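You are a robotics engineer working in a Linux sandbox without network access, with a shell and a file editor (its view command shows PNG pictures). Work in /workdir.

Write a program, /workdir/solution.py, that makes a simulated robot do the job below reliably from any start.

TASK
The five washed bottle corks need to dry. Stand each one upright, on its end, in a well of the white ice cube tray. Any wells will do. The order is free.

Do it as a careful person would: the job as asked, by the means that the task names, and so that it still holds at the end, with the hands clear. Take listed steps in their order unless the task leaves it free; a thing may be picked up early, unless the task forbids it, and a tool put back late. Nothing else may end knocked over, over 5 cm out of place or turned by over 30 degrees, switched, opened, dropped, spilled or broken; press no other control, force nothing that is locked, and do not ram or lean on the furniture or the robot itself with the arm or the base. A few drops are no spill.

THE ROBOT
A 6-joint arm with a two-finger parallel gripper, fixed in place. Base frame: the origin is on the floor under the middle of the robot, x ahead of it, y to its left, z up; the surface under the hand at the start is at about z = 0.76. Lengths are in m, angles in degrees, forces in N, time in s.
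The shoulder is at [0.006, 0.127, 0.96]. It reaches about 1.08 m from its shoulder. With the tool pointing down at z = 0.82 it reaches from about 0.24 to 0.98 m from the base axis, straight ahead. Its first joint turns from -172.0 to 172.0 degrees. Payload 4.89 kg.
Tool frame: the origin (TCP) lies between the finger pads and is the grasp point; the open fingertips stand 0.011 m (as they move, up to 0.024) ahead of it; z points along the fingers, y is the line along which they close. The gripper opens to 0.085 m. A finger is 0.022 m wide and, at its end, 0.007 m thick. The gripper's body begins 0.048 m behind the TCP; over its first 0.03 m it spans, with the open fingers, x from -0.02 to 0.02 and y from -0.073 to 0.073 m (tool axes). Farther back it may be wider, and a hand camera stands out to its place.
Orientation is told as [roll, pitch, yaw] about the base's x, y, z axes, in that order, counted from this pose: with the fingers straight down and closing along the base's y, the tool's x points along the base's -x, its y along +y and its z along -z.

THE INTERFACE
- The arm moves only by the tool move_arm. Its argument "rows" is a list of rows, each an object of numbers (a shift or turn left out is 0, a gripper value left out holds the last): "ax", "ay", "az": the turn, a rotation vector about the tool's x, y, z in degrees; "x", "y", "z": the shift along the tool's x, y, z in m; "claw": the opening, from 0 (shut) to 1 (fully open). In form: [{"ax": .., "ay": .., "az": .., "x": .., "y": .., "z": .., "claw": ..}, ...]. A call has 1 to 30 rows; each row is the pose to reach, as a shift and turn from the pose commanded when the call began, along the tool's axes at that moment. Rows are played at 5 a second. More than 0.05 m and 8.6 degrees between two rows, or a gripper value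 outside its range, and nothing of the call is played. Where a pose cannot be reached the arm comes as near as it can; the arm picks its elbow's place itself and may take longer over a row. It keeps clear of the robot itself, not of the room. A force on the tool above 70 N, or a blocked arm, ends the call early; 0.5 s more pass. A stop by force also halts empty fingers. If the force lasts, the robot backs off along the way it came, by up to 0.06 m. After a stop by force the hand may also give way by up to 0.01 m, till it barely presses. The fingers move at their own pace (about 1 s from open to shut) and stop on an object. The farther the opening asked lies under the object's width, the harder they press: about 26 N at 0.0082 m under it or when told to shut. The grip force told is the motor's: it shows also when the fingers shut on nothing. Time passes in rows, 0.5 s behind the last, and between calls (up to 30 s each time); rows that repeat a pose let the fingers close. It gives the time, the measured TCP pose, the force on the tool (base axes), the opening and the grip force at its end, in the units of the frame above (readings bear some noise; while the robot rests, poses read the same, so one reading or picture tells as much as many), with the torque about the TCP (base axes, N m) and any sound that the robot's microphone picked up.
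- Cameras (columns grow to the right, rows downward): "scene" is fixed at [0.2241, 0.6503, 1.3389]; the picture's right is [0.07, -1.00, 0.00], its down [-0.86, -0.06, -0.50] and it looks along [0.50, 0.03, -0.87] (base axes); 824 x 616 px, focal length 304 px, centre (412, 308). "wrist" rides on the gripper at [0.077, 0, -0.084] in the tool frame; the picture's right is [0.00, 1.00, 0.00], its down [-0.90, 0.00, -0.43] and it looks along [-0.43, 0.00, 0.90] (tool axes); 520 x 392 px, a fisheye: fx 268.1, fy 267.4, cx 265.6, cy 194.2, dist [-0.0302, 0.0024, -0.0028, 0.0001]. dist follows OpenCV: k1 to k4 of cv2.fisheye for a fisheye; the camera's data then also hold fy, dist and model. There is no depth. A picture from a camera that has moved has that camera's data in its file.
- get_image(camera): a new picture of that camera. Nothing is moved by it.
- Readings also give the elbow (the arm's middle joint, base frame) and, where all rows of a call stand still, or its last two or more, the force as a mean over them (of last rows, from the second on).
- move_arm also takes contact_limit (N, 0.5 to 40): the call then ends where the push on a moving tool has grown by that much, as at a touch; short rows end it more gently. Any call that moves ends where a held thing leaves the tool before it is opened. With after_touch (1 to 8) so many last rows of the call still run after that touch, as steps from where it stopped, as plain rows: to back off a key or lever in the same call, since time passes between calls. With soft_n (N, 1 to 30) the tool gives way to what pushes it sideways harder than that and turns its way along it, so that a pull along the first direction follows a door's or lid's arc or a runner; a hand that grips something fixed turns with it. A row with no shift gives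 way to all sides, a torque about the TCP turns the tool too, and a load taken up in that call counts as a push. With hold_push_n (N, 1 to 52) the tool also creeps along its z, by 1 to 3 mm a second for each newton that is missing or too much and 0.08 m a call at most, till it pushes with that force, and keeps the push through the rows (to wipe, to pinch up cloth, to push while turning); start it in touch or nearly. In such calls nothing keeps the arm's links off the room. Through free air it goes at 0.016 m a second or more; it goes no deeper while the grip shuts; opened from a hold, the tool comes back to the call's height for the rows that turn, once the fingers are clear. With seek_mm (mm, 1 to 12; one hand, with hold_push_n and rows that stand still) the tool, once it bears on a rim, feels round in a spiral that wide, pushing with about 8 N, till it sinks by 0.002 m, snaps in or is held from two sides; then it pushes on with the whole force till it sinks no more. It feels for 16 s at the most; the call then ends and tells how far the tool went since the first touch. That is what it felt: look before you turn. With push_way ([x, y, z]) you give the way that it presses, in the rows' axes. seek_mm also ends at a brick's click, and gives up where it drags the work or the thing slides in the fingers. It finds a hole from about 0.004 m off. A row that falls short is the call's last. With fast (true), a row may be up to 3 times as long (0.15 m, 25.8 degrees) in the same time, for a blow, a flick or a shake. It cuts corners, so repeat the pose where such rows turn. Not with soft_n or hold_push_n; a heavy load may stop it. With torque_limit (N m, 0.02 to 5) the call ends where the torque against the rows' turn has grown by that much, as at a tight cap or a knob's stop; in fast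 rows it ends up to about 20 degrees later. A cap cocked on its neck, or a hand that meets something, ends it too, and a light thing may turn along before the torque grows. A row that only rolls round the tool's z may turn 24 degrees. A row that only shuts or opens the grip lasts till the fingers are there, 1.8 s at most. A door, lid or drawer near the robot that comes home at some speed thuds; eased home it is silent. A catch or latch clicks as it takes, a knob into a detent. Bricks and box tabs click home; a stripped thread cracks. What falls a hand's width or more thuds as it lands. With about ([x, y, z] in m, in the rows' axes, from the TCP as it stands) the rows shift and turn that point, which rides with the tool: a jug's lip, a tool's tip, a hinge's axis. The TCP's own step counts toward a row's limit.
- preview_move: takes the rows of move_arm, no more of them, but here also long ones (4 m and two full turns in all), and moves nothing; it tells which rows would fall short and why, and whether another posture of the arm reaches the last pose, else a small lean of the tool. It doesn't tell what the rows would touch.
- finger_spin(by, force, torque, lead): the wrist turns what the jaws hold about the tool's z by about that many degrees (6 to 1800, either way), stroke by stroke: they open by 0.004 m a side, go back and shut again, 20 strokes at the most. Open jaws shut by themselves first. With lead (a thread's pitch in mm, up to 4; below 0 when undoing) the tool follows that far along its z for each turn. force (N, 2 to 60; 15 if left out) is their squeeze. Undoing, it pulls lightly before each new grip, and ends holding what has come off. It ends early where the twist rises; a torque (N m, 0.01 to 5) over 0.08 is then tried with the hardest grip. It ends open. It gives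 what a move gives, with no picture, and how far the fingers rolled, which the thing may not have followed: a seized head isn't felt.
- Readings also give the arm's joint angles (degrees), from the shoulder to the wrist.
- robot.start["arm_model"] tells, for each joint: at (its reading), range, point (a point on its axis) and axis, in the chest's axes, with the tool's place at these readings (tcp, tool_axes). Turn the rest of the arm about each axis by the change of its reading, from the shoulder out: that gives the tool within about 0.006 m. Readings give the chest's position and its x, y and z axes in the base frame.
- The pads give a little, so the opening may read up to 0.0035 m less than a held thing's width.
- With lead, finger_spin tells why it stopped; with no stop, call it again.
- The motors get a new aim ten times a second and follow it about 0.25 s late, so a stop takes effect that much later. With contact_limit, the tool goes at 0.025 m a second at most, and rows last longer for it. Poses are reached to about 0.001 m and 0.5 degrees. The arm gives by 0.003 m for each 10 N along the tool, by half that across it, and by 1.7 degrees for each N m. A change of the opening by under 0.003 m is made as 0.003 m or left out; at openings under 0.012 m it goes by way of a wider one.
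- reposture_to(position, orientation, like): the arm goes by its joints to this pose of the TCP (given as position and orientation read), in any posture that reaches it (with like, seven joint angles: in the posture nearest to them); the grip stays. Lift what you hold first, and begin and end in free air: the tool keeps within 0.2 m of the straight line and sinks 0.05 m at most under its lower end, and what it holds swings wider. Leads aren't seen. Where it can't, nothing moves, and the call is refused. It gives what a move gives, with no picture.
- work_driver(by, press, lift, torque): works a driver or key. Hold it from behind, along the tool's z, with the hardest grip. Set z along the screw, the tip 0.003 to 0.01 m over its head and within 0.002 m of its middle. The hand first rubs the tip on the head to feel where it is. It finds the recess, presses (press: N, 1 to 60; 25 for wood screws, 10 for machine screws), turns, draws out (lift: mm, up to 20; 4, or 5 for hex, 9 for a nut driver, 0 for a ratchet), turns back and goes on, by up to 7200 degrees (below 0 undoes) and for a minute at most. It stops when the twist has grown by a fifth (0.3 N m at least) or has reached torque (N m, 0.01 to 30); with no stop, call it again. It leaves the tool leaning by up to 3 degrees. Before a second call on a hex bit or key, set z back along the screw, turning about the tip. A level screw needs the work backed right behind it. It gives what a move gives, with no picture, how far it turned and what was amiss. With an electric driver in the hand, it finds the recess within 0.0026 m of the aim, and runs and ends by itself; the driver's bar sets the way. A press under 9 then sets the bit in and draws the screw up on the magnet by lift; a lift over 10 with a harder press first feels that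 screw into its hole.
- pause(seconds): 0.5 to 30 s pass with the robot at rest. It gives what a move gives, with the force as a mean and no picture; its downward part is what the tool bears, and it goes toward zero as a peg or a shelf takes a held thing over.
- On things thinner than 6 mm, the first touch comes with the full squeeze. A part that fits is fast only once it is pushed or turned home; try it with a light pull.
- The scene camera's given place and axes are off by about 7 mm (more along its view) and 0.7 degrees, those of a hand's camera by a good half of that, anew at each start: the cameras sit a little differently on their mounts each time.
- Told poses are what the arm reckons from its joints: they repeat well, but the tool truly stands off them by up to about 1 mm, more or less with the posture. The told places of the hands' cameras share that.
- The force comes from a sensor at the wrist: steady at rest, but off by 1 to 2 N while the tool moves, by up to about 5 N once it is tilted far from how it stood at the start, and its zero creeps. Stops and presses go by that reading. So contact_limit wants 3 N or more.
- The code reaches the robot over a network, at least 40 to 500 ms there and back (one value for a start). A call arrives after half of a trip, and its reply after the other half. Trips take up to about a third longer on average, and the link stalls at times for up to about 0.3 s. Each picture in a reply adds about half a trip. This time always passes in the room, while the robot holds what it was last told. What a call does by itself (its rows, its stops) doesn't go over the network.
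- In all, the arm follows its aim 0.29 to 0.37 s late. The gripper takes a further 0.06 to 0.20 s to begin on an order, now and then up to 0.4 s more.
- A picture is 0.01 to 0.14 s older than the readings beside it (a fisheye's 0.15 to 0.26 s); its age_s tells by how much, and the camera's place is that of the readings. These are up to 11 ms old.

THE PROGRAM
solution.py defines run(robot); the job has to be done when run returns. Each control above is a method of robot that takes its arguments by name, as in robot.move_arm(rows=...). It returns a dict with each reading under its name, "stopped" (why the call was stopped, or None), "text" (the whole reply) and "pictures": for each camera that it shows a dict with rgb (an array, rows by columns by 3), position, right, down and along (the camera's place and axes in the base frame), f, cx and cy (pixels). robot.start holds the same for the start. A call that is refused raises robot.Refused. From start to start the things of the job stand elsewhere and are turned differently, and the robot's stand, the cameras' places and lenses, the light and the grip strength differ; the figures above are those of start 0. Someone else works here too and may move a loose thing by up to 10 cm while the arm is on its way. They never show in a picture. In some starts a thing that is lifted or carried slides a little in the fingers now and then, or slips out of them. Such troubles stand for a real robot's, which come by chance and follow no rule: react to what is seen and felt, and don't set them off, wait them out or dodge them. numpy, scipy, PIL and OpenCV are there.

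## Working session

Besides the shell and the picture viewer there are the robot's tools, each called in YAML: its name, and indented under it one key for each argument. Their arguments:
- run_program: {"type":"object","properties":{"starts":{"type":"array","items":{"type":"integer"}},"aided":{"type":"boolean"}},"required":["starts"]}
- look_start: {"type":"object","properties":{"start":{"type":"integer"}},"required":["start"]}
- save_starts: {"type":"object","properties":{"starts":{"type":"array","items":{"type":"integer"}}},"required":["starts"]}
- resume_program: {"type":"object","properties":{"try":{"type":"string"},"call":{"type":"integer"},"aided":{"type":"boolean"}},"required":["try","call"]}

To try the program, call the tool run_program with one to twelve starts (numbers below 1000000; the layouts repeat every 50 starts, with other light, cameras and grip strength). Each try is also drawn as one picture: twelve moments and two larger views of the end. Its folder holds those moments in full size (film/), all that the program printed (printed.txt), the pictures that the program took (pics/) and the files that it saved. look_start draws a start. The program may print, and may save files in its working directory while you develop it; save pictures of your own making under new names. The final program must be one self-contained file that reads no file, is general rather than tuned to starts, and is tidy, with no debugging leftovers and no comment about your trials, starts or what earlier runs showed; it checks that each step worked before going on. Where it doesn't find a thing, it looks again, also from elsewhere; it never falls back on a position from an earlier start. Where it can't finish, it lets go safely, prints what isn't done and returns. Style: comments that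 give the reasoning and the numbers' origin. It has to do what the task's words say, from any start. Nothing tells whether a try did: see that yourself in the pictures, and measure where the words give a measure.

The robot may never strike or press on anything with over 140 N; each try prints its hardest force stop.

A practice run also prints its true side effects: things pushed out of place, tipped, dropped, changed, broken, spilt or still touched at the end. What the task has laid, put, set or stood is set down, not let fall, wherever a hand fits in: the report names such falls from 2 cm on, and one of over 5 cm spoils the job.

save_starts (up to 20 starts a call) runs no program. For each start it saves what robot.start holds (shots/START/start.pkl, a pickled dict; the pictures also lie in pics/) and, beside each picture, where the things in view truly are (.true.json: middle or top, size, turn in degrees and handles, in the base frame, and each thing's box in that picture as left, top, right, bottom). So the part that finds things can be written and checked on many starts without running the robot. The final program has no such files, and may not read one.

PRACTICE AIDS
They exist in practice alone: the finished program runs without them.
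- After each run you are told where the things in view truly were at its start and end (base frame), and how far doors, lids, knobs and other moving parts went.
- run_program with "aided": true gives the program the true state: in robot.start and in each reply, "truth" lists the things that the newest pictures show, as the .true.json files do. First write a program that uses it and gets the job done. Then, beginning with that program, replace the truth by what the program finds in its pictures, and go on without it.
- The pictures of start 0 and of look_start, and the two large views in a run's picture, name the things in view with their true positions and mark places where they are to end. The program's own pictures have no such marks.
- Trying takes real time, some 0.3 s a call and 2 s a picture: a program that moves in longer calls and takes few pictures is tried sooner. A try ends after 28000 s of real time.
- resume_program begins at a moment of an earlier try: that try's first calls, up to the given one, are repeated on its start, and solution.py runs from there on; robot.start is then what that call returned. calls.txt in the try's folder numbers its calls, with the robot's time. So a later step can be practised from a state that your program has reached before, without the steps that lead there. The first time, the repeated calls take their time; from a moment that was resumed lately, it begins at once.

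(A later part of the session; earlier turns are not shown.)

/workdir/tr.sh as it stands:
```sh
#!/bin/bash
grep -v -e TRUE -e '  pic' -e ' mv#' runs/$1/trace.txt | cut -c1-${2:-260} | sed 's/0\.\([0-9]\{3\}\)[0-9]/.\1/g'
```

run_program:
  starts: [25,36,10,29]
  aided: true

```text
start 25: the program ran to its end; ended at 1585 s after 559 calls; force stops 0; side effects: cork tipped; cork tipped; picture: runs/017_start25/film.png
truly, at the start (base frame, m): cork middle [0.816, 0.577, 0.78], turned 41.0 degrees; ice cube tray middle [0.423, 0.62, 0.776], turned -5.0 degrees; cork middle [0.508, 0.468, 0.78], turned 70.0 degrees; cork middle [0.673, 0.327, 0.78], turned 14.0 degrees; cork middle [0.579, 0.328, 0.78], turned -64.0 degrees; cork middle [0.448, 0.452, 0.78], turned -95.0 degrees
truly, at the end (base frame, m): cork middle [0.526, 0.588, 0.784], turned 55.0 degrees; ice cube tray middle [0.423, 0.62, 0.776], turned -5.0 degrees; cork middle [0.32, 0.651, 0.784], turned 67.0 degrees; cork middle [0.39, 0.645, 0.784], turned 44.0 degrees; cork middle [0.351, 0.604, 0.784], turned -83.0 degrees; cork middle [0.421, 0.598, 0.784], turned -31.0 degrees; round loaf middle [0.5, 0.85, 0.812], turned -90.0 degrees; spoon middle [0.27, 0.86, 0.764], turned 0.0 degrees; breakfast bowl middle [0.27, 0.98, 0.792], turned 23.0 degrees; cider cup middle [0.773, 0.791, 0.789], turned -127.0 degrees; jam jar middle [0.57, 1.04, 0.809], turned -24.0 degrees
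All five corks stand upright in wells of the tray.

start 36: the program ran to its end; ended at 1413 s after 514 calls; force stops 0; side effects: cork tipped; cork tipped; picture: runs/017_start36/film.png
truly, at the start (base frame, m): cork middle [0.75, 0.484, 0.78], turned 81.0 degrees; ice cube tray middle [0.401, 0.563, 0.776], turned -13.0 degrees; cork middle [0.572, 0.396, 0.78], turned 38.0 degrees; cork middle [0.361, 0.269, 0.78], turned -78.0 degrees; cork middle [0.412, 0.348, 0.78], turned -103.0 degrees; cork middle [0.324, 0.447, 0.78], turned 0.0 degrees
truly, at the end (base frame, m): cork middle [0.441, 0.577, 0.784], turned 98.0 degrees; ice cube tray middle [0.401, 0.563, 0.776], turned -13.0 degrees; cork middle [0.396, 0.54, 0.784], turned -173.0 degrees; cork middle [0.371, 0.593, 0.784], turned -99.0 degrees; cork middle [0.328, 0.557, 0.784], turned -114.0 degrees; cork middle [0.304, 0.607, 0.784], turned -20.0 degrees; round loaf middle [0.45, 0.8, 0.812], turned -90.0 degrees; spoon middle [0.22, 0.81, 0.764], turned 0.0 degrees; cider cup middle [0.723, 0.741, 0.789], turned -127.0 degrees; breakfast bowl middle [0.22, 0.93, 0.792], turned 23.0 degrees; jam jar middle [0.52, 0.99, 0.809], turned -24.0 degrees
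All five corks stand upright in wells of the tray.

start 10: the program ran to its end; ended at 1395 s after 454 calls; force stops 0; side effects: cork tipped; picture: runs/017_start10/film.png
truly, at the start (base frame, m): cork middle [0.893, 0.288, 0.78], turned -31.0 degrees; ice cube tray middle [0.484, 0.597, 0.776], turned 8.0 degrees; cork middle [0.733, 0.34, 0.78], turned 118.0 degrees; cork middle [0.67, 0.588, 0.78], turned -136.0 degrees; cork middle [0.49, 0.469, 0.78], turned -137.0 degrees; cork middle [0.478, 0.261, 0.78], turned -90.0 degrees
truly, at the end (base frame, m): cork middle [0.516, 0.623, 0.784], turned -136.0 degrees; ice cube tray middle [0.484, 0.597, 0.776], turned 9.0 degrees; cork middle [0.419, 0.563, 0.784], turned 120.0 degrees; cork middle [0.488, 0.575, 0.784], turned -128.0 degrees; cork middle [0.377, 0.604, 0.784], turned -152.0 degrees; cork middle [0.447, 0.614, 0.784], turned -61.0 degrees; round loaf middle [0.55, 0.8, 0.812], turned -90.0 degrees; spoon middle [0.32, 0.81, 0.764], turned 0.0 degrees; breakfast bowl middle [0.32, 0.93, 0.792], turned 23.0 degrees; cider cup middle [0.823, 0.741, 0.789], turned -127.0 degrees; jam jar middle [0.62, 0.99, 0.809], turned -24.0 degrees
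All five corks stand upright in wells of the tray.

start 29: the program ran to its end; ended at 1668 s after 651 calls; force stops 0; side effects: cork tipped; cork tipped; picture: runs/017_start29/film.png
truly, at the start (base frame, m): cork middle [0.761, 0.446, 0.78], turned -116.0 degrees; ice cube tray middle [0.419, 0.586, 0.776], turned 4.0 degrees; cork middle [0.668, 0.446, 0.78], turned 114.0 degrees; cork middle [0.68, 0.581, 0.78], turned 47.0 degrees; cork middle [0.271, 0.372, 0.78], turned 98.0 degrees; cork middle [0.473, 0.412, 0.78], turned 163.0 degrees
truly, at the end (base frame, m): cork middle [0.453, 0.61, 0.784], turned -112.0 degrees; ice cube tray middle [0.419, 0.586, 0.776], turned 4.0 degrees; cork middle [0.351, 0.558, 0.784], turned 30.0 degrees; cork middle [0.523, 0.616, 0.784], turned 52.0 degrees; cork middle [0.312, 0.602, 0.784], turned 134.0 degrees; cork middle [0.383, 0.604, 0.784], turned 35.0 degrees
Setback: a cork is not where it was.
Setback: the arm fell short of its goal.
Setback: the arm fell short of its goal.
Setback: the arm fell short of its goal.
Setback: the arm fell short of its goal.
Setback: the arm fell short of its goal.
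Setback: the arm fell short of its goal.
Setback: the arm fell short of its goal.
Setback: the arm fell short of its goal.
Setback: the arm fell short of its goal.
Setback: the arm fell short of its goal.
Setback: the arm fell short of its goal.
Setback: the arm fell short of its goal.
Setback: the arm fell short of its goal.
Setback: the arm fell short of its goal.
Setback: the arm fell short of its goal.
Setback: the arm fell short of its goal.
Setback: the arm fell short of its goal.
Setback: the arm fell short of its goal.
Setback: the arm fell short of its goal.
Setback: the arm fell short of its goal.
Setback: the arm fell short of its goal.
Setback: the arm fell short of its goal.
Setback: the arm fell short of its goal.
Setback: the arm fell short of its goal.
Setback: the arm fell short of its goal.
Setback: the arm fell short of its goal.
Setback: the arm fell short of its goal.
Setback: the arm fell short of its goal.
Setback: the arm fell short of its goal.
Setback: the arm fell short of its goal.
Setback: the arm fell short of its goal.
Setback: the arm fell short of its goal.
Setback: the arm fell short of its goal.
Setback: the arm fell short of its goal.
Setback: the arm fell short of its goal.
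Setback: the arm fell short of its goal.
Not done: only 4 of the 5 corks stand in wells of the tray.
```

```bash
cd /workdir; for r in runs/017_*; do echo == $r; grep -e '^ENDS' -e '^##' -e change_of $r/trace.txt | sed 's/change_of_top.*-> \([-0-9.]*\).*/  [\1]/' | tr '\n' ' ' | sed 's/\(ENDS [a-z]* [0-9.]\{5\}\)[0-9]*/\1\n/g' | cut -c1-300; done
```

```text
== runs/017_start10
  [-0.0008868724]   [0.0029499568] ENDS same 0.001
   [0.041025147]   [0.010074394] ENDS other 0.025
   [0.025989205]   [-0.00206911] ENDS same 0.011
 ## ends the cork slipped out of the fingers   [-0.008001115]   [0.0098784715]   [0.00699592]   [0.0030981228] ENDS same 0.005
   [0.061632574]   [0.042988576] ENDS other 0.052
   [0.009789094]   [0.008810222] ENDS same 0.009
   [-0.008816119]   [0.001528576] ENDS same 0.003
   [-0.023559557]   [-0.0049832463] ENDS other 0.014
 ## All five corks stand upright in wells of the tray. 
== runs/017_start25
  [0.0054292753]   [-0.0068704197] ENDS same 0.000
   [-0.027585048]   [-0.24955997] ENDS other 0.138
 ## ends a cork is not where it was   [-0.045644943]   [-0.037260354]   [0.0012124218]   [-0.0044806898]   [0.0054903515]   [0.006831999] ENDS same 0.006
   [0.016920086]   [0.02217818] ENDS other 0.019
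   [-0.0042737406]   [0.008724143] ENDS same 0.002
   [0.07806173]   [0.073143825] ENDS other 0.075
   [-0.00020144135]   [-0.0021559075] ENDS same 0.001
   [0.0017675557]   [0.0062832683] ENDS same 0.004
   [0.018809916]   [0.016080491] ENDS other 0.017
 ## All five corks stand upright in wells of the tray. 
== runs/017_start29
## ends a cork is not where it was   [0.056620073]   [-0.050469548] ENDS same 0.003
   [-0.033894084]   [-0.04224755] ENDS other 0.038
   [0.04211291]   [0.014081955] ENDS same 0.028
   [0.064563]   [-0.018516418] ENDS other 0.023
   [-0.006682302]   [0.030780636] ENDS same 0.012
 ## ends no place would take the cork ## ends2 no place would take the cork   [-0.006183139]   [-0.011139603] ENDS same 0.008
   [0.029561209]   [0.0587221] ENDS other 0.044
 ## ends no place would take the cork ## ends2 no place would take the cork ## Setback: a cork is not where it was. ## Setback: the arm fell short of its goal. ## Setback: the arm fell short of its goal. ## Setback: the arm fell short of its goal. ## Setback: the arm fell short of its goal. ## Setba
== runs/017_start36
  [-0.0017558187]   [0.0014175326] ENDS same 0.000
   [-0.02484179]   [-0.017998025] ENDS other 0.021
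   [0.0019562533]   [0.0031848457] ENDS same 0.002
   [-0.005379759]   [-0.0023064613] ENDS same 0.003
   [0.015210077]   [0.012522083] ENDS other 0.013
   [0.0017284378]   [-0.0025556423] ENDS same 0.000
   [0.0637324]   [0.056752685] ENDS other 0.060
   [0.0038805827]   [-0.0042439774] ENDS same 0.000
   [-0.0039246604]   [0.0032184478] ENDS same 0.000
   [0.030751437]   [0.044044062] ENDS other 0.037
 ## All five corks stand upright in wells of the tray. 
```

```bash
cd /workdir && grep -v -e TRUE -e '  pic' runs/017_start29/trace.txt | grep -m1 -B8 -A4 "fell short" | cut -c1-300; echo ======; grep -v -e TRUE -e '  pic' runs/017_start29/trace.txt | grep -m1 -B14 "no place" | cut -c1-200; echo =====; for r in 017_start29 017_start25; do ./tr.sh $r 220 | grep -B5 "not where"; echo; done; grep TRUE runs/017_start29/trace.txt | tail -1
```

```text
  mv#608 23 t1611 [0.1966, 0.7469, 0.9907] [-0.1, -0.1, 26.9] j6 42.7 w 0.0848 F   
  mv#610 14 t1615 [0.1975, 0.7466, 0.99] [0.0, -0.1, 86.1] j6 -16.7 w 0.0848 F   
track_tray (V188) -> True ('(0.420, 0.588, 0.079)', '0.37') 0.2s
inspect ([0.1973 0.7475 0.7800]) -> ((V187, V188), (), ())  2.8s
  mv#612 19 t1623 [0.2503, 0.3075, 0.9892] [0.3, 0.3, 5.8] j6 30.4 w 0.0848 F   
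  mv#614 14 t1627 [0.2484, 0.3071, 0.9898] [-0.3, 0.1, 65.4] j6 -28.5 w 0.0848 F   
inspect ([0.2482 0.3069 0.7800]) -> ((V189, V190), (), (C([0.2101 0.2180 0.7800] t0 S 0.67)))  3.2s
  mv#616 14 t1632 [0.2419, 0.2892, 0.9901] [0.1, 0.1, 48.9] j6 -14.3 w 0.0848 F   ["out of reach, approached as far as the arm can: row 5 (row 5: the arm would meet the robot's body; short by 0.008 m and 7.0 degrees)"]
## Setback: the arm fell short of its goal.
  mv#617 8 t1633 [0.2419, 0.2893, 0.9901] [0.0, 0.1, 49.0] j6 -14.3 w 0.0848 F   ["out of reach, approached as far as the arm can: row 1 (row 1: the arm would meet the robot's body; short by 0.005 m and 0.0 degrees)"]
## Setback: the arm fell short of its goal.
  mv#618 8 t1634 [0.2421, 0.2891, 0.9911] [0.0, 0.1, 49.0] j6 -14.3 w 0.0848 F   ["out of reach, approached as far as the arm can: row 1 (row 1: the arm would meet the robot's body; short by 0.005 m and 0.0 degrees)"]
## Setback: the arm fell short of its goal.
======
ENDS same 0.0120491665
best_grip (C([0.6679 0.4473 0.7800] t0 S 0.74)) -> (([-0.0000 0.0000 0.0335], 0, None), 0, 0)  0.1s
  mv#266 6 t733 [0.6682, 0.4478, 0.9253] [-0.2, 0.0, 70.4] j6 -44.2 w 0.04 F   
  mv#267 16 t737 [0.6683, 0.448, 0.9249] [0.1, 0.4, 0.1] j6 25.9 w 0.04 F   
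  mv#268 18 t742 [0.6681, 0.4466, 0.8835] [-0.4, -0.1, -0.2] j6 26.4 w 0.04 F [-0.5, -1.1, -0.6]  
  close (V74, V75, V78) C([0.6683 0.4472 0.7800] t0 S 0.73) 0.83
  mv#270 19 t746 [0.6682, 0.4472, 0.8386] [0.1, -0.1, -0.2] j6 26.3 w 0.04 F [0.4, -0.6, -0.3]  
  close (V75, V78, V79) C([0.6683 0.4472 0.7800] t0 S 0.72) 0.72
  mv#272 12 t750 [0.668, 0.4473, 0.8132] [0.1, -0.1, 0.3] j6 25.8 w 0.04 F [-0.1, -0.6, -0.1]  
  mv#273 2 t752 [0.6681, 0.4473, 0.8134] [0.1, -0.1, 0.3] j6 25.8 w 0.0228 F   
  mv#274 6 t754 [0.6683, 0.4473, 0.8622] [-0.1, 0.2, -0.1] j6 26.2 w 0.0228 F   
  mv#275 8 t756 [0.5454, 0.3917, 0.8628] [-0.2, 0.2, -1.9] j6 28.4 w 0.0228 F   
see_hold (V80) -> None ([-0.0000 0.0000 0.0335], 0, None) 0.0s
track_tray (V80) -> False ('(0.526, 0.462, 1.536)', '-0.12') 0.2s
## ends no place would take the cork
=====
calibrate () -> True ('(0.420, 0.586, 0.079)', '[.002 -.000 -.007 .002 -.004 -.000]') 2.1s
inspect ([.263 .367 .780]) -> ((V8, V9), (C([.270 .373 .780] t0 S 0.71), C([.473 .413 .780] t0 S 0.66)), (C([.248 .257 .780] t0 S 0.72), C([.270 .373 .780] t0 S 0.71), C([.273 .254 0.780
best_grip (C([.270 .373 .780] t0 S 0.71)) -> (([-.000 .000 .033], 0, None), 80, 0)  0.1s
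  close (V8, V9, V10) C([.271 .373 .780] t0 S 0.68) 0.73
  close (V9, V10, V11) C([.270 .373 .780] t0 S 0.02) 0.02
## ends a cork is not where it was
--
  well 5 (V147, V148) C([.381 .604 .784] t0 S 0.55) [0.34 0.25] [0.55 0.62]
anyhow_at_well ((V147, V148), 5) -> C([.383 .600 .785] t13 A 0.69)  0.9s
check_tray () -> ((V147, V148), (C([.311 .590 .806] t63 A 0.74))) {np.int64(5)} 7.3s
best_grip (C([.311 .590 .806] t63 A 0.74)) -> (([-.001 .000 .037], -13.259, None), -179.806, 63.259)  3.0s
  close (V147, V148, V149) C([.310 .591 .804] t64 A -0.00) -0.00
## Setback: a cork is not where it was.

change_of_top ((V11, C([.448 .452 .780] t0 S 0.83)), (V28, C([.446 .450 .780] t0 S 0.04))) -> -.2495997  0.0s
unlikeness (C([.446 .452 .780] t0 S 0.72)) -> .1387251  0.1s
ENDS other .1387251
best_grip (C([.446 .452 .780] t0 S 0.72)) -> (([-.000 .000 .024], 50, 180), 70, -90)  0.1s
  close (V25, V26, V29) C([.446 .452 .780] t0 S 0.12) 0.12
## ends a cork is not where it was

    TRUE c[0.453 0.61 0.784]/0 i[0.419 0.586 0.776]/4.0 c[0.351 0.558 0.784]/180 c[0.523 0.616 0.784]/0 c[0.312 0.602 0.784]/0 c[0.383 0.604 0.784]/180
```

```bash
cd /workdir && wc -l main.py && sed -n 1,380p main.py
```

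```text
1130 main.py
"""Stand five bottle corks upright in the wells of an ice cube tray.

The tray's grid of wells serves as a target to calibrate the hand camera.  Corks are found by
matching the outline of a cylinder to the edges in the pictures, since their colour is too near
that of wood.  Each is taken by its top centimetre, so that the fingers stay above the tray's rim,
and is lowered until it is felt to stand on the floor of a well.

Lengths are in metres; the hand's angles are in degrees, those of the image geometry in radians.
"""
from collections import namedtuple
from itertools import product

import cv2
import numpy as np
from scipy.ndimage import maximum_filter
from scipy.optimize import least_squares
from scipy.spatial.transform import Rotation

# ---- The things, by their measured sizes ----------------------------------------------------------
UP = np.array([0.0, 0.0, 1.0])
TABLE = 0.76
CORKS = 5
CORK_R, CORK_H = 0.0109, 0.040
RIM, WELL_FLOOR = TABLE + 0.032, TABLE + 0.004
TRAY_HALF = np.array([0.135, 0.0525])
WELL_HALF = np.array([0.0141, 0.0187])  # of a well's mouth, along and across the tray
PITCH = 0.0351
WELLS = np.array([(PITCH * i, 0.0222 * j) for i in range(-3, 4) for j in (-1, 1)])

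# ---- The hand -------------------------------------------------------------------------------------
J1_AXIS = np.array([0.06, 0.0])  # where the first joint's axis stands, from the arm model
FINGER_TIP, FINGER_HALF, FINGER_THICK = 0.024, 0.011, 0.007  # tips: ahead of the TCP when near shut
WIDE = 0.085
APPROACH, RELEASE = 0.018, 0.011  # opening beyond a cork's width: to get round it, and to let it go
GRIP_DEPTH = 0.0105  # a cork stands 12 mm proud of the rim; this leaves the fingers 1.5 mm above it
CARRY = TABLE + 0.049  # foot of a carried cork: just above standing ones, so that a slip falls little
LOOK_HEIGHT = 0.99  # TCP height for searching: above tableware and chair backs

# How well an outline has to match (1 is perfect).  Corks reach 0.65 to 0.9, wood grain about 0.4.
HINT, MATCH = 0.48, 0.55
TRAY_MATCH = 0.28  # the tray reaches 0.5 in glare and 0.9 otherwise, other things under 0.2
ALIKE = 0.012  # two pictures of one end of a cork in the same light differ by less
BROWNER = 0.13  # in log(red / blue): a cork exceeds the typical well by 0.2 or more, an empty well by under 0.1

Pose = namedtuple("Pose", "point yaw lean")  # the TCP; a lean above 0 puts the camera on top
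Cork = namedtuple("Cork", "middle axis freedom score")
Portrait = namedtuple("Portrait", "cork looks")  # a cork as it stood; looks: the hand's poses, with their views
# What can vary in a cork's pose: x, y, z and its axis sideways and up.
STANDING, LYING, ANYHOW = np.array([[1, 1, 0, 0, 0], [1, 1, 0, 1, 0], [1, 1, 1, 1, 1]])


class Setback(Exception):
    """A step did not work out; the job goes on from a fresh look."""


def unit(v):
    return v / (np.linalg.norm(v, axis=-1, keepdims=True) + 1e-12)


def wrap(angle, period=360):
    return (angle + period / 2) % period - period / 2


def apart(a, b):
    """Distance seen from above."""
    return np.linalg.norm(a[..., :2] - b[..., :2], axis=-1)


def at_height(point, z):
    return np.array([point[0], point[1], z])


def climb(score, start, spread, count=300, rounds=6):
    """Maximise a score by trying random points in a shrinking box round the best one so far."""
    rng = np.random.default_rng(0)
    best = np.array(start, float)
    for box in np.outer(0.55 ** np.arange(rounds), spread):
        tries = np.vstack([best, best + box * rng.uniform(-1, 1, (count, len(best)))])
        best = tries[score(tries).argmax()]
    return best


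# ---- Pictures -------------------------------------------------------------------------------------
def sample(image, px):
    """Bilinear look-up of any array of pixels (cv2.remap wants them as a picture of limited size)."""
    flat = px.reshape(-1, 2).astype(np.float32)
    padded = np.pad(flat, ((0, 1024 - len(flat) % 1024), (0, 0))).reshape(-1, 1024, 2)
    values = cv2.remap(image, padded, None, cv2.INTER_LINEAR).reshape((-1,) + image.shape[2:])
    return values[:len(flat)].reshape(px.shape[:-1] + image.shape[2:])


class View:
    """A picture with its camera.  The mount corrects the told camera: a shift and a turn in its axes."""

    def __init__(self, picture, mount=np.zeros(6)):
        self.picture = picture
        self.fisheye = picture.get("model") == "fisheye"
        self.focal = np.array([picture["f"], picture.get("fy", picture["f"])])
        self.centre = np.array([picture["cx"], picture["cy"]])
        self.remount(mount)
        # In logarithms, edges and tints are the same in light and in shade.
        red, green, self.blue = np.log(np.moveaxis(picture["rgb"], 2, 0).astype(np.float32) + 10)
        light = cv2.GaussianBlur((red + green + self.blue) / 3, (0, 0), 0.8)
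        tints = cv2.GaussianBlur(np.dstack([red - green, green - self.blue]), (0, 0), 1.2)
        self.warmth = tints.sum(2)
        self.unburnt = cv2.dilate((picture["rgb"].min(2) < 243).astype(np.float32), np.ones((3, 3)))
        # Edge directions as doubled angles, of length 1 where the slope is well over the grain's.
        gy, gx = np.gradient(np.dstack([light, 2 * tints]), axis=(0, 1))
        xx, xy, yy = (gx * gx).sum(2), (gx * gy).sum(2), (gy * gy).sum(2)
        self.edges = np.dstack([xx - yy, 2 * xy]) / (xx + yy + 0.02 ** 2)[..., None]
        # White stands out from wood most in blue, which is also the last colour to burn out.
        self.slope = np.dstack(np.gradient(cv2.GaussianBlur(self.blue, (0, 0), 0.8))[::-1])

    def remount(self, mount):
        told = np.array([self.picture[k] for k in ("right", "down", "along")])
        self.mount = mount
        self.origin = np.array(self.picture["position"]) + mount[:3] @ told
        self.axes = Rotation.from_rotvec(mount[3:]).as_matrix() @ told

    def _distortion(self, angle):
        return np.polyval([*self.picture["dist"][::-1], 1], np.minimum(angle * angle, 2))

    def project(self, points):
        q = (points - self.origin) @ self.axes.T
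        if self.fisheye:
            r = np.hypot(q[..., 0], q[..., 1]) + 1e-9
            angle = np.arctan2(r, q[..., 2])
            scale = angle * self._distortion(angle) / r
        else:
            scale = 1 / np.maximum(q[..., 2], 1e-3)
        return self.centre + self.focal * q[..., :2] * scale[..., None]

    def on_plane(self, px, z):
        """Where the pixels' rays meet the level z."""
        q = (px - self.centre) / self.focal
        ray = np.concatenate([q, np.ones_like(q[..., :1])], -1)
        if self.fisheye:
            angle = r = np.linalg.norm(q, axis=-1, keepdims=True) + 1e-9
            for _ in range(4):
                angle = r / self._distortion(angle)
            ray = np.concatenate([q / r * np.sin(angle), np.cos(angle)], -1) @ self.axes
        else:
            ray = ray @ self.axes
        return self.origin + ray * (z - self.origin[2]) / np.minimum(ray[..., 2:], -1e-3)

    def seen_at(self, points, z):
        """Where the lines of sight to the points cross the level z."""
        return self.origin + (points - self.origin) * (z - self.origin[2]) / (points[..., 2:] - self.origin[2])

    def shows(self, points):
        """Whether the points are well inside the picture and, in the hand camera's, above the fingers."""
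        col, row = np.moveaxis(self.project(points), -1, 0)
        rows, cols = self.blue.shape
        if self.fisheye:
            return (row > 15) & (row < self.centre[1] + 20) & (abs(col - self.centre[0]) < 0.37 * cols)
        return (row > 5) & (row < rows - 5) & (col > 5) & (col < cols - 5)

    def trace(self, points, tangents):
        """The pixels of points on a curve, and the curve's normals in the picture."""
        px = self.project(points)
        along = unit(self.project(points + 1e-3 * tangents) - px)
        return px, np.stack([along[..., 1], -along[..., 0]], -1)


# ---- Seeing the tray ------------------------------------------------------------------------------
def rectangle(centre, half, counts, sense):
    """Points with tangents round a rectangle, short of its rounded corners."""
    along_x, along_y = (np.linspace(-1, 1, 2 * n + 1)[1::2] * (h - 0.003) for n, h in zip(counts, half))
    rows = [(t, s * half[1], s * sense, 0) for s in (-1, 1) for t in along_x]
    rows += [(s * half[0], t, 0, -s * sense) for s in (-1, 1) for t in along_y]
    return np.array(rows) + [*centre, 0, 0]


# All edges of the rim, each running with the white on its left.
RIM_EDGES = np.vstack([rectangle(well, WELL_HALF, (3, 4), 1) for well in WELLS]
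                      + [rectangle((0, 0), TRAY_HALF, (18, 5), -1)])
# How far the hand camera may sit off its told place and axes, and how far once it is calibrated.
LOOSE_MOUNT = np.array([0.005, 0.005, 0.008, 0.01, 0.01, 0.01])
KNOWN_MOUNT = LOOSE_MOUNT / 100


class Tray(namedtuple("Tray", "x y turn")):
    @property
    def middle(self):
        return np.array([self.x, self.y, RIM])

    @property
    def axes(self):
        c, s = np.cos(self.turn), np.sin(self.turn)
        return np.array([[c, s, 0], [-s, c, 0]])

    def place(self, local, z):
        return np.array([self.x, self.y, z]) + local @ self.axes

    def local(self, points):
        return (points - self.middle) @ self.axes.T

    def covers(self, points, margin=0.0):
        return (abs(self.local(points)) < TRAY_HALF + margin).all(-1)

    def in_step_with(self, other):
        """The same pattern, turned end for end and moved by whole wells so as to come nearest to the other."""
        steps = round(self.local(other.middle)[0] / PITCH)
        x, y, _ = self.place(np.array([steps * PITCH, 0]), RIM)
        return Tray(x, y, other.turn + wrap(self.turn - other.turn, np.pi))

    def outline(self):
        return self.place(RIM_EDGES[:, :2], RIM), RIM_EDGES[:, 2:] @ self.axes


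def search_tray(view, centre, half, cell):
    """The best match (score, tray) of the rim's pattern within half of centre, on a plan of the view."""
    margin = int(0.15 / cell)
    steps = cell * np.arange(-int(half / cell) - margin, int(half / cell) + margin + 1)
    xs, ys = np.meshgrid(centre[0] + steps, centre[1] + steps)
    plan = sample(view.blue, view.project(np.dstack([xs, ys, np.full_like(xs, RIM)])))
    slope = np.dstack(np.gradient(cv2.GaussianBlur(plan, (0, 0), 0.8))[::-1])
    slope /= np.sqrt((slope ** 2).sum(2, keepdims=True) + 0.03 ** 2)
    matches = []
    for turn in np.radians(np.arange(0, 180, 3)):
        points, tangents = Tray(0, 0, turn).outline()
        cells = np.rint(points[:, :2] / cell).astype(int) + margin
        pattern = np.zeros((2 * margin + 1, 2 * margin + 1, 2), np.float32)
        np.add.at(pattern, (cells[:, 1], cells[:, 0]), np.c_[-tangents[:, 1], tangents[:, 0]] / len(points))
        _, score, _, (i, j) = cv2.minMaxLoc(cv2.matchTemplate(slope, pattern, cv2.TM_CCORR))
        matches.append((score, Tray(xs[0, i + margin], ys[j + margin, 0], turn)))
    return max(matches)


def rim_edges(view, tray, reach):
    """Which of the rim's points have an edge within reach pixels; these edges' pixels and normals."""
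    px, normals = view.trace(*tray.outline())
    offsets = np.arange(-reach, reach + 0.01, 0.25)
    slope = (sample(view.slope, px[:, None] + offsets[:, None] * normals[:, None]) * normals[:, None]).sum(-1)
    at, peak = offsets[slope.argmax(1)], slope.max(1)
    weight = np.clip(slope - 0.6 * peak[:, None], 0, None) * (abs(offsets - at[:, None]) < 2)
    shift = (weight * offsets).sum(1) / (weight.sum(1) + 1e-9)
    found = (peak > 0.015) & (abs(at) < reach)
    return found, (px + shift[:, None] * normals)[found], normals[found]


def adjust(views, edges, tray, looseness):
    """Fit the tray, and the mount that the views have in common, to the edges found in them."""
    mount = views[0].mount

    def misfit(x):
        points, _ = Tray(*x[:3]).outline()
        parts = [(x[3:9] - mount) / looseness, x[9:]]  # x[9]: how far white blooms into the dark
        for view, (found, px, normals) in zip(views, edges):
            view.remount(x[3:9])
            parts.append(((view.project(points[found]) - px) * normals).sum(1) - x[9])
        return np.concatenate(parts)

    x = least_squares(misfit, np.r_[tray, mount, 0], loss="soft_l1", f_scale=0.5, x_scale=[0.001] * 9 + [1]).x
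    for view in views:
        view.remount(x[3:9])
    return Tray(*x[:3])


def lock_tray(view, tray, looseness):
    """Draw a roughly placed tray onto its edges."""
    for reach in (6, 4, 2.5, 2.5):
        tray = adjust([view], [rim_edges(view, tray, reach)], tray, looseness)
    return tray


def tray_score(view, tray):
    """How well the rim matches the view, leaving out what is hidden or burnt out to white."""
    points, tangents = tray.outline()
    px, normals = view.trace(points, tangents)
    slope = sample(view.slope, px)
    match = (slope * normals).sum(1) / np.sqrt((slope ** 2).sum(1) + 0.015 ** 2)
    telling = view.shows(points) & (sample(view.unburnt, px) > 0.5)
    return match[telling].sum() / max(telling.sum(), len(points) / 3)


# ---- Seeing corks ---------------------------------------------------------------------------------
# A cylinder's outline, by angle from the side facing the eye and by height: the near end's whole
# circle (16 points), the visible arc of the far end (6) and both flanks (8).
_ANGLE = np.r_[np.arange(16) * np.pi / 8, np.linspace(-1.1, 1.1, 6), np.repeat([-np.pi / 2, np.pi / 2], 4)]
_HEIGHT = np.r_[np.full(16, 0.5), np.full(6, -0.5), np.tile([-0.35, -0.12, 0.12, 0.35], 2)]
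CORK_POINTS = np.c_[CORK_R * np.cos(_ANGLE), CORK_R * np.sin(_ANGLE), CORK_H * _HEIGHT]
_ON_END = abs(_HEIGHT) == 0.5
CORK_TANGENTS = np.where(_ON_END[:, None], np.c_[-np.sin(_ANGLE), np.cos(_ANGLE), 0 * _ANGLE], UP)


def cork_score(view, middle, axis, tray=None):
    """How well corks in these poses match the view; with a tray, by what its rim leaves visible."""
    sight = view.origin - middle
    axis = axis * np.where((sight * axis).sum(-1, keepdims=True) < 0, -1, 1)
    side = unit(np.cross(axis, sight))
    frame = np.stack([np.cross(side, axis), side, axis], -2)
    points = middle[..., None, :] + CORK_POINTS @ frame
    px, n = view.trace(points, CORK_TANGENTS @ frame)
    # 1 where an edge runs along the outline, -1 across it, 0 where there is none.
    edge = sample(view.edges, px)
    support = edge[..., 0] * (n[..., 0] ** 2 - n[..., 1] ** 2) + edge[..., 1] * 2 * n[..., 0] * n[..., 1]
    # A lying cork's flanks weigh as much as its ends, so that parallel grain adds up to nothing.
    weight = np.where(_ON_END, 1, 22 / 8 - 14 / 8 * axis[..., 2:] ** 2)
    least = 0.7 * weight.sum(-1)  # a mere scrap of outline proves little
    weight = weight * sample(view.unburnt, px)
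    if tray is not None:
        well = WELLS[np.linalg.norm(tray.local(middle)[..., None, :] - WELLS, axis=-1).argmin(-1)][..., None, :]
        above = points[..., 2] > RIM
        visible = above | (abs(tray.local(view.seen_at(points, RIM)) - well) < WELL_HALF).all(-1)
        in_wall = ~above & (abs(tray.local(points) - well) > WELL_HALF + 0.002).any(-1)
        support, weight, least = np.where(in_wall, -1, support), np.where(in_wall, 1, weight * visible), 0.75 * least
    return (support * weight).sum(-1) / np.maximum(weight.sum(-1), least)


def refit(views, cork, reach, swing=0.2, tray=None, count=300):
    """The pose near a cork's that matches all the views best; its score is that of the worst view."""
    sideways = unit(np.cross(cork.axis, UP + [1e-6, 0, 0]))
    swings = np.array([sideways, np.cross(sideways, cork.axis)])

    def scores(x):
        return [cork_score(view, x[..., :3], unit(cork.axis + x[..., 3:] @ swings), tray) for view in views]

    x = climb(lambda x: sum(scores(x)), np.r_[cork.middle, 0, 0], cork.freedom * ([reach] * 3 + [swing] * 2), count)
    return Cork(x[:3], unit(cork.axis + x[3:] @ swings), cork.freedom, min(scores(x)))


def search_corks(view, tray, freedom):
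    """All that look like standing, or lying, corks on the table beside the tray; the best first."""
    if freedom is STANDING:
        z, axes = TABLE + CORK_H / 2, [UP]
    else:
        z, axes = TABLE + CORK_R, [np.array([np.cos(a), np.sin(a), 0]) for a in np.arange(12) * np.pi / 12]
    rows, cols = view.blue.shape
    points = view.on_plane(np.stack(np.meshgrid(np.arange(0.0, cols, 2), np.arange(0.0, rows, 2)), -1), z)
    radius = apart(points, J1_AXIS)
    wanted = view.shows(points) & (radius > 0.22) & (radius < 1.15)
    wanted &= ~tray.covers(points, 0.005) & ~tray.covers(view.seen_at(points, RIM))
    scores = np.zeros((len(axes),) + wanted.shape)
    for score, axis in zip(scores, axes):
        score[wanted] = cork_score(view, points[wanted], axis)
    top = scores.max(0)
    found = []
    for i, j in np.argwhere((top == maximum_filter(top, 7)) & (top > 0.7 * HINT)):
        pixel = np.linalg.norm(points[i, j] - view.origin) / view.focal[0]
        found.append(refit([view], Cork(points[i, j], axes[scores[:, i, j].argmax()], freedom, 0), 2 * pixel, count=25))
    return distinct([cork for cork in found if cork.score > HINT])


def top_of(cork):
    return cork.middle + np.copysign(CORK_H / 2, cork.axis[2]) * cork.axis


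def lies(cork):
    return abs(cork.axis[2]) < np.sin(np.radians(15))


def end_for_end(cork):
    return cork._replace(axis=-cork.axis)


def change_of_top(before, after):
    """By how much (in logarithms) a standing cork's top is lighter in one (view, cork) than in another."""
    disc = np.mgrid[-1:1:21j, -1:1:21j].reshape(2, -1).T
    disc = np.pad(disc[np.linalg.norm(disc, axis=1) < 1], ((0, 0), (0, 1)))
    tops, tables = [], []
    for view, cork in (before, after):
        rgb = view.picture["rgb"].astype(np.float32)
        tops.append(sample(rgb, view.project(top_of(cork) + 0.75 * CORK_R * disc)))
        tables.append(sample(rgb, view.project(at_height(before[1].middle, TABLE) + 0.08 * disc)))
    # The table round it tells how the exposure has changed.
    exposure = np.log((tables[1] + 3) / (tables[0] + 3))[np.maximum(*tables) < 245]
    return np.log(tops[1].sum() / tops[0].sum()) - (np.median(exposure) if exposure.size else 0)


def distinct(corks):
    """Of poses too near each other to be different corks, the best matching; the best first."""
    kept = []
    for cork in sorted(corks, key=lambda cork: -cork.score):
        if all(apart(cork.middle, other.middle) > 2 * CORK_R for other in kept):
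            kept.append(cork)
    return kept


def warmth_of_wells(view, tray):
```

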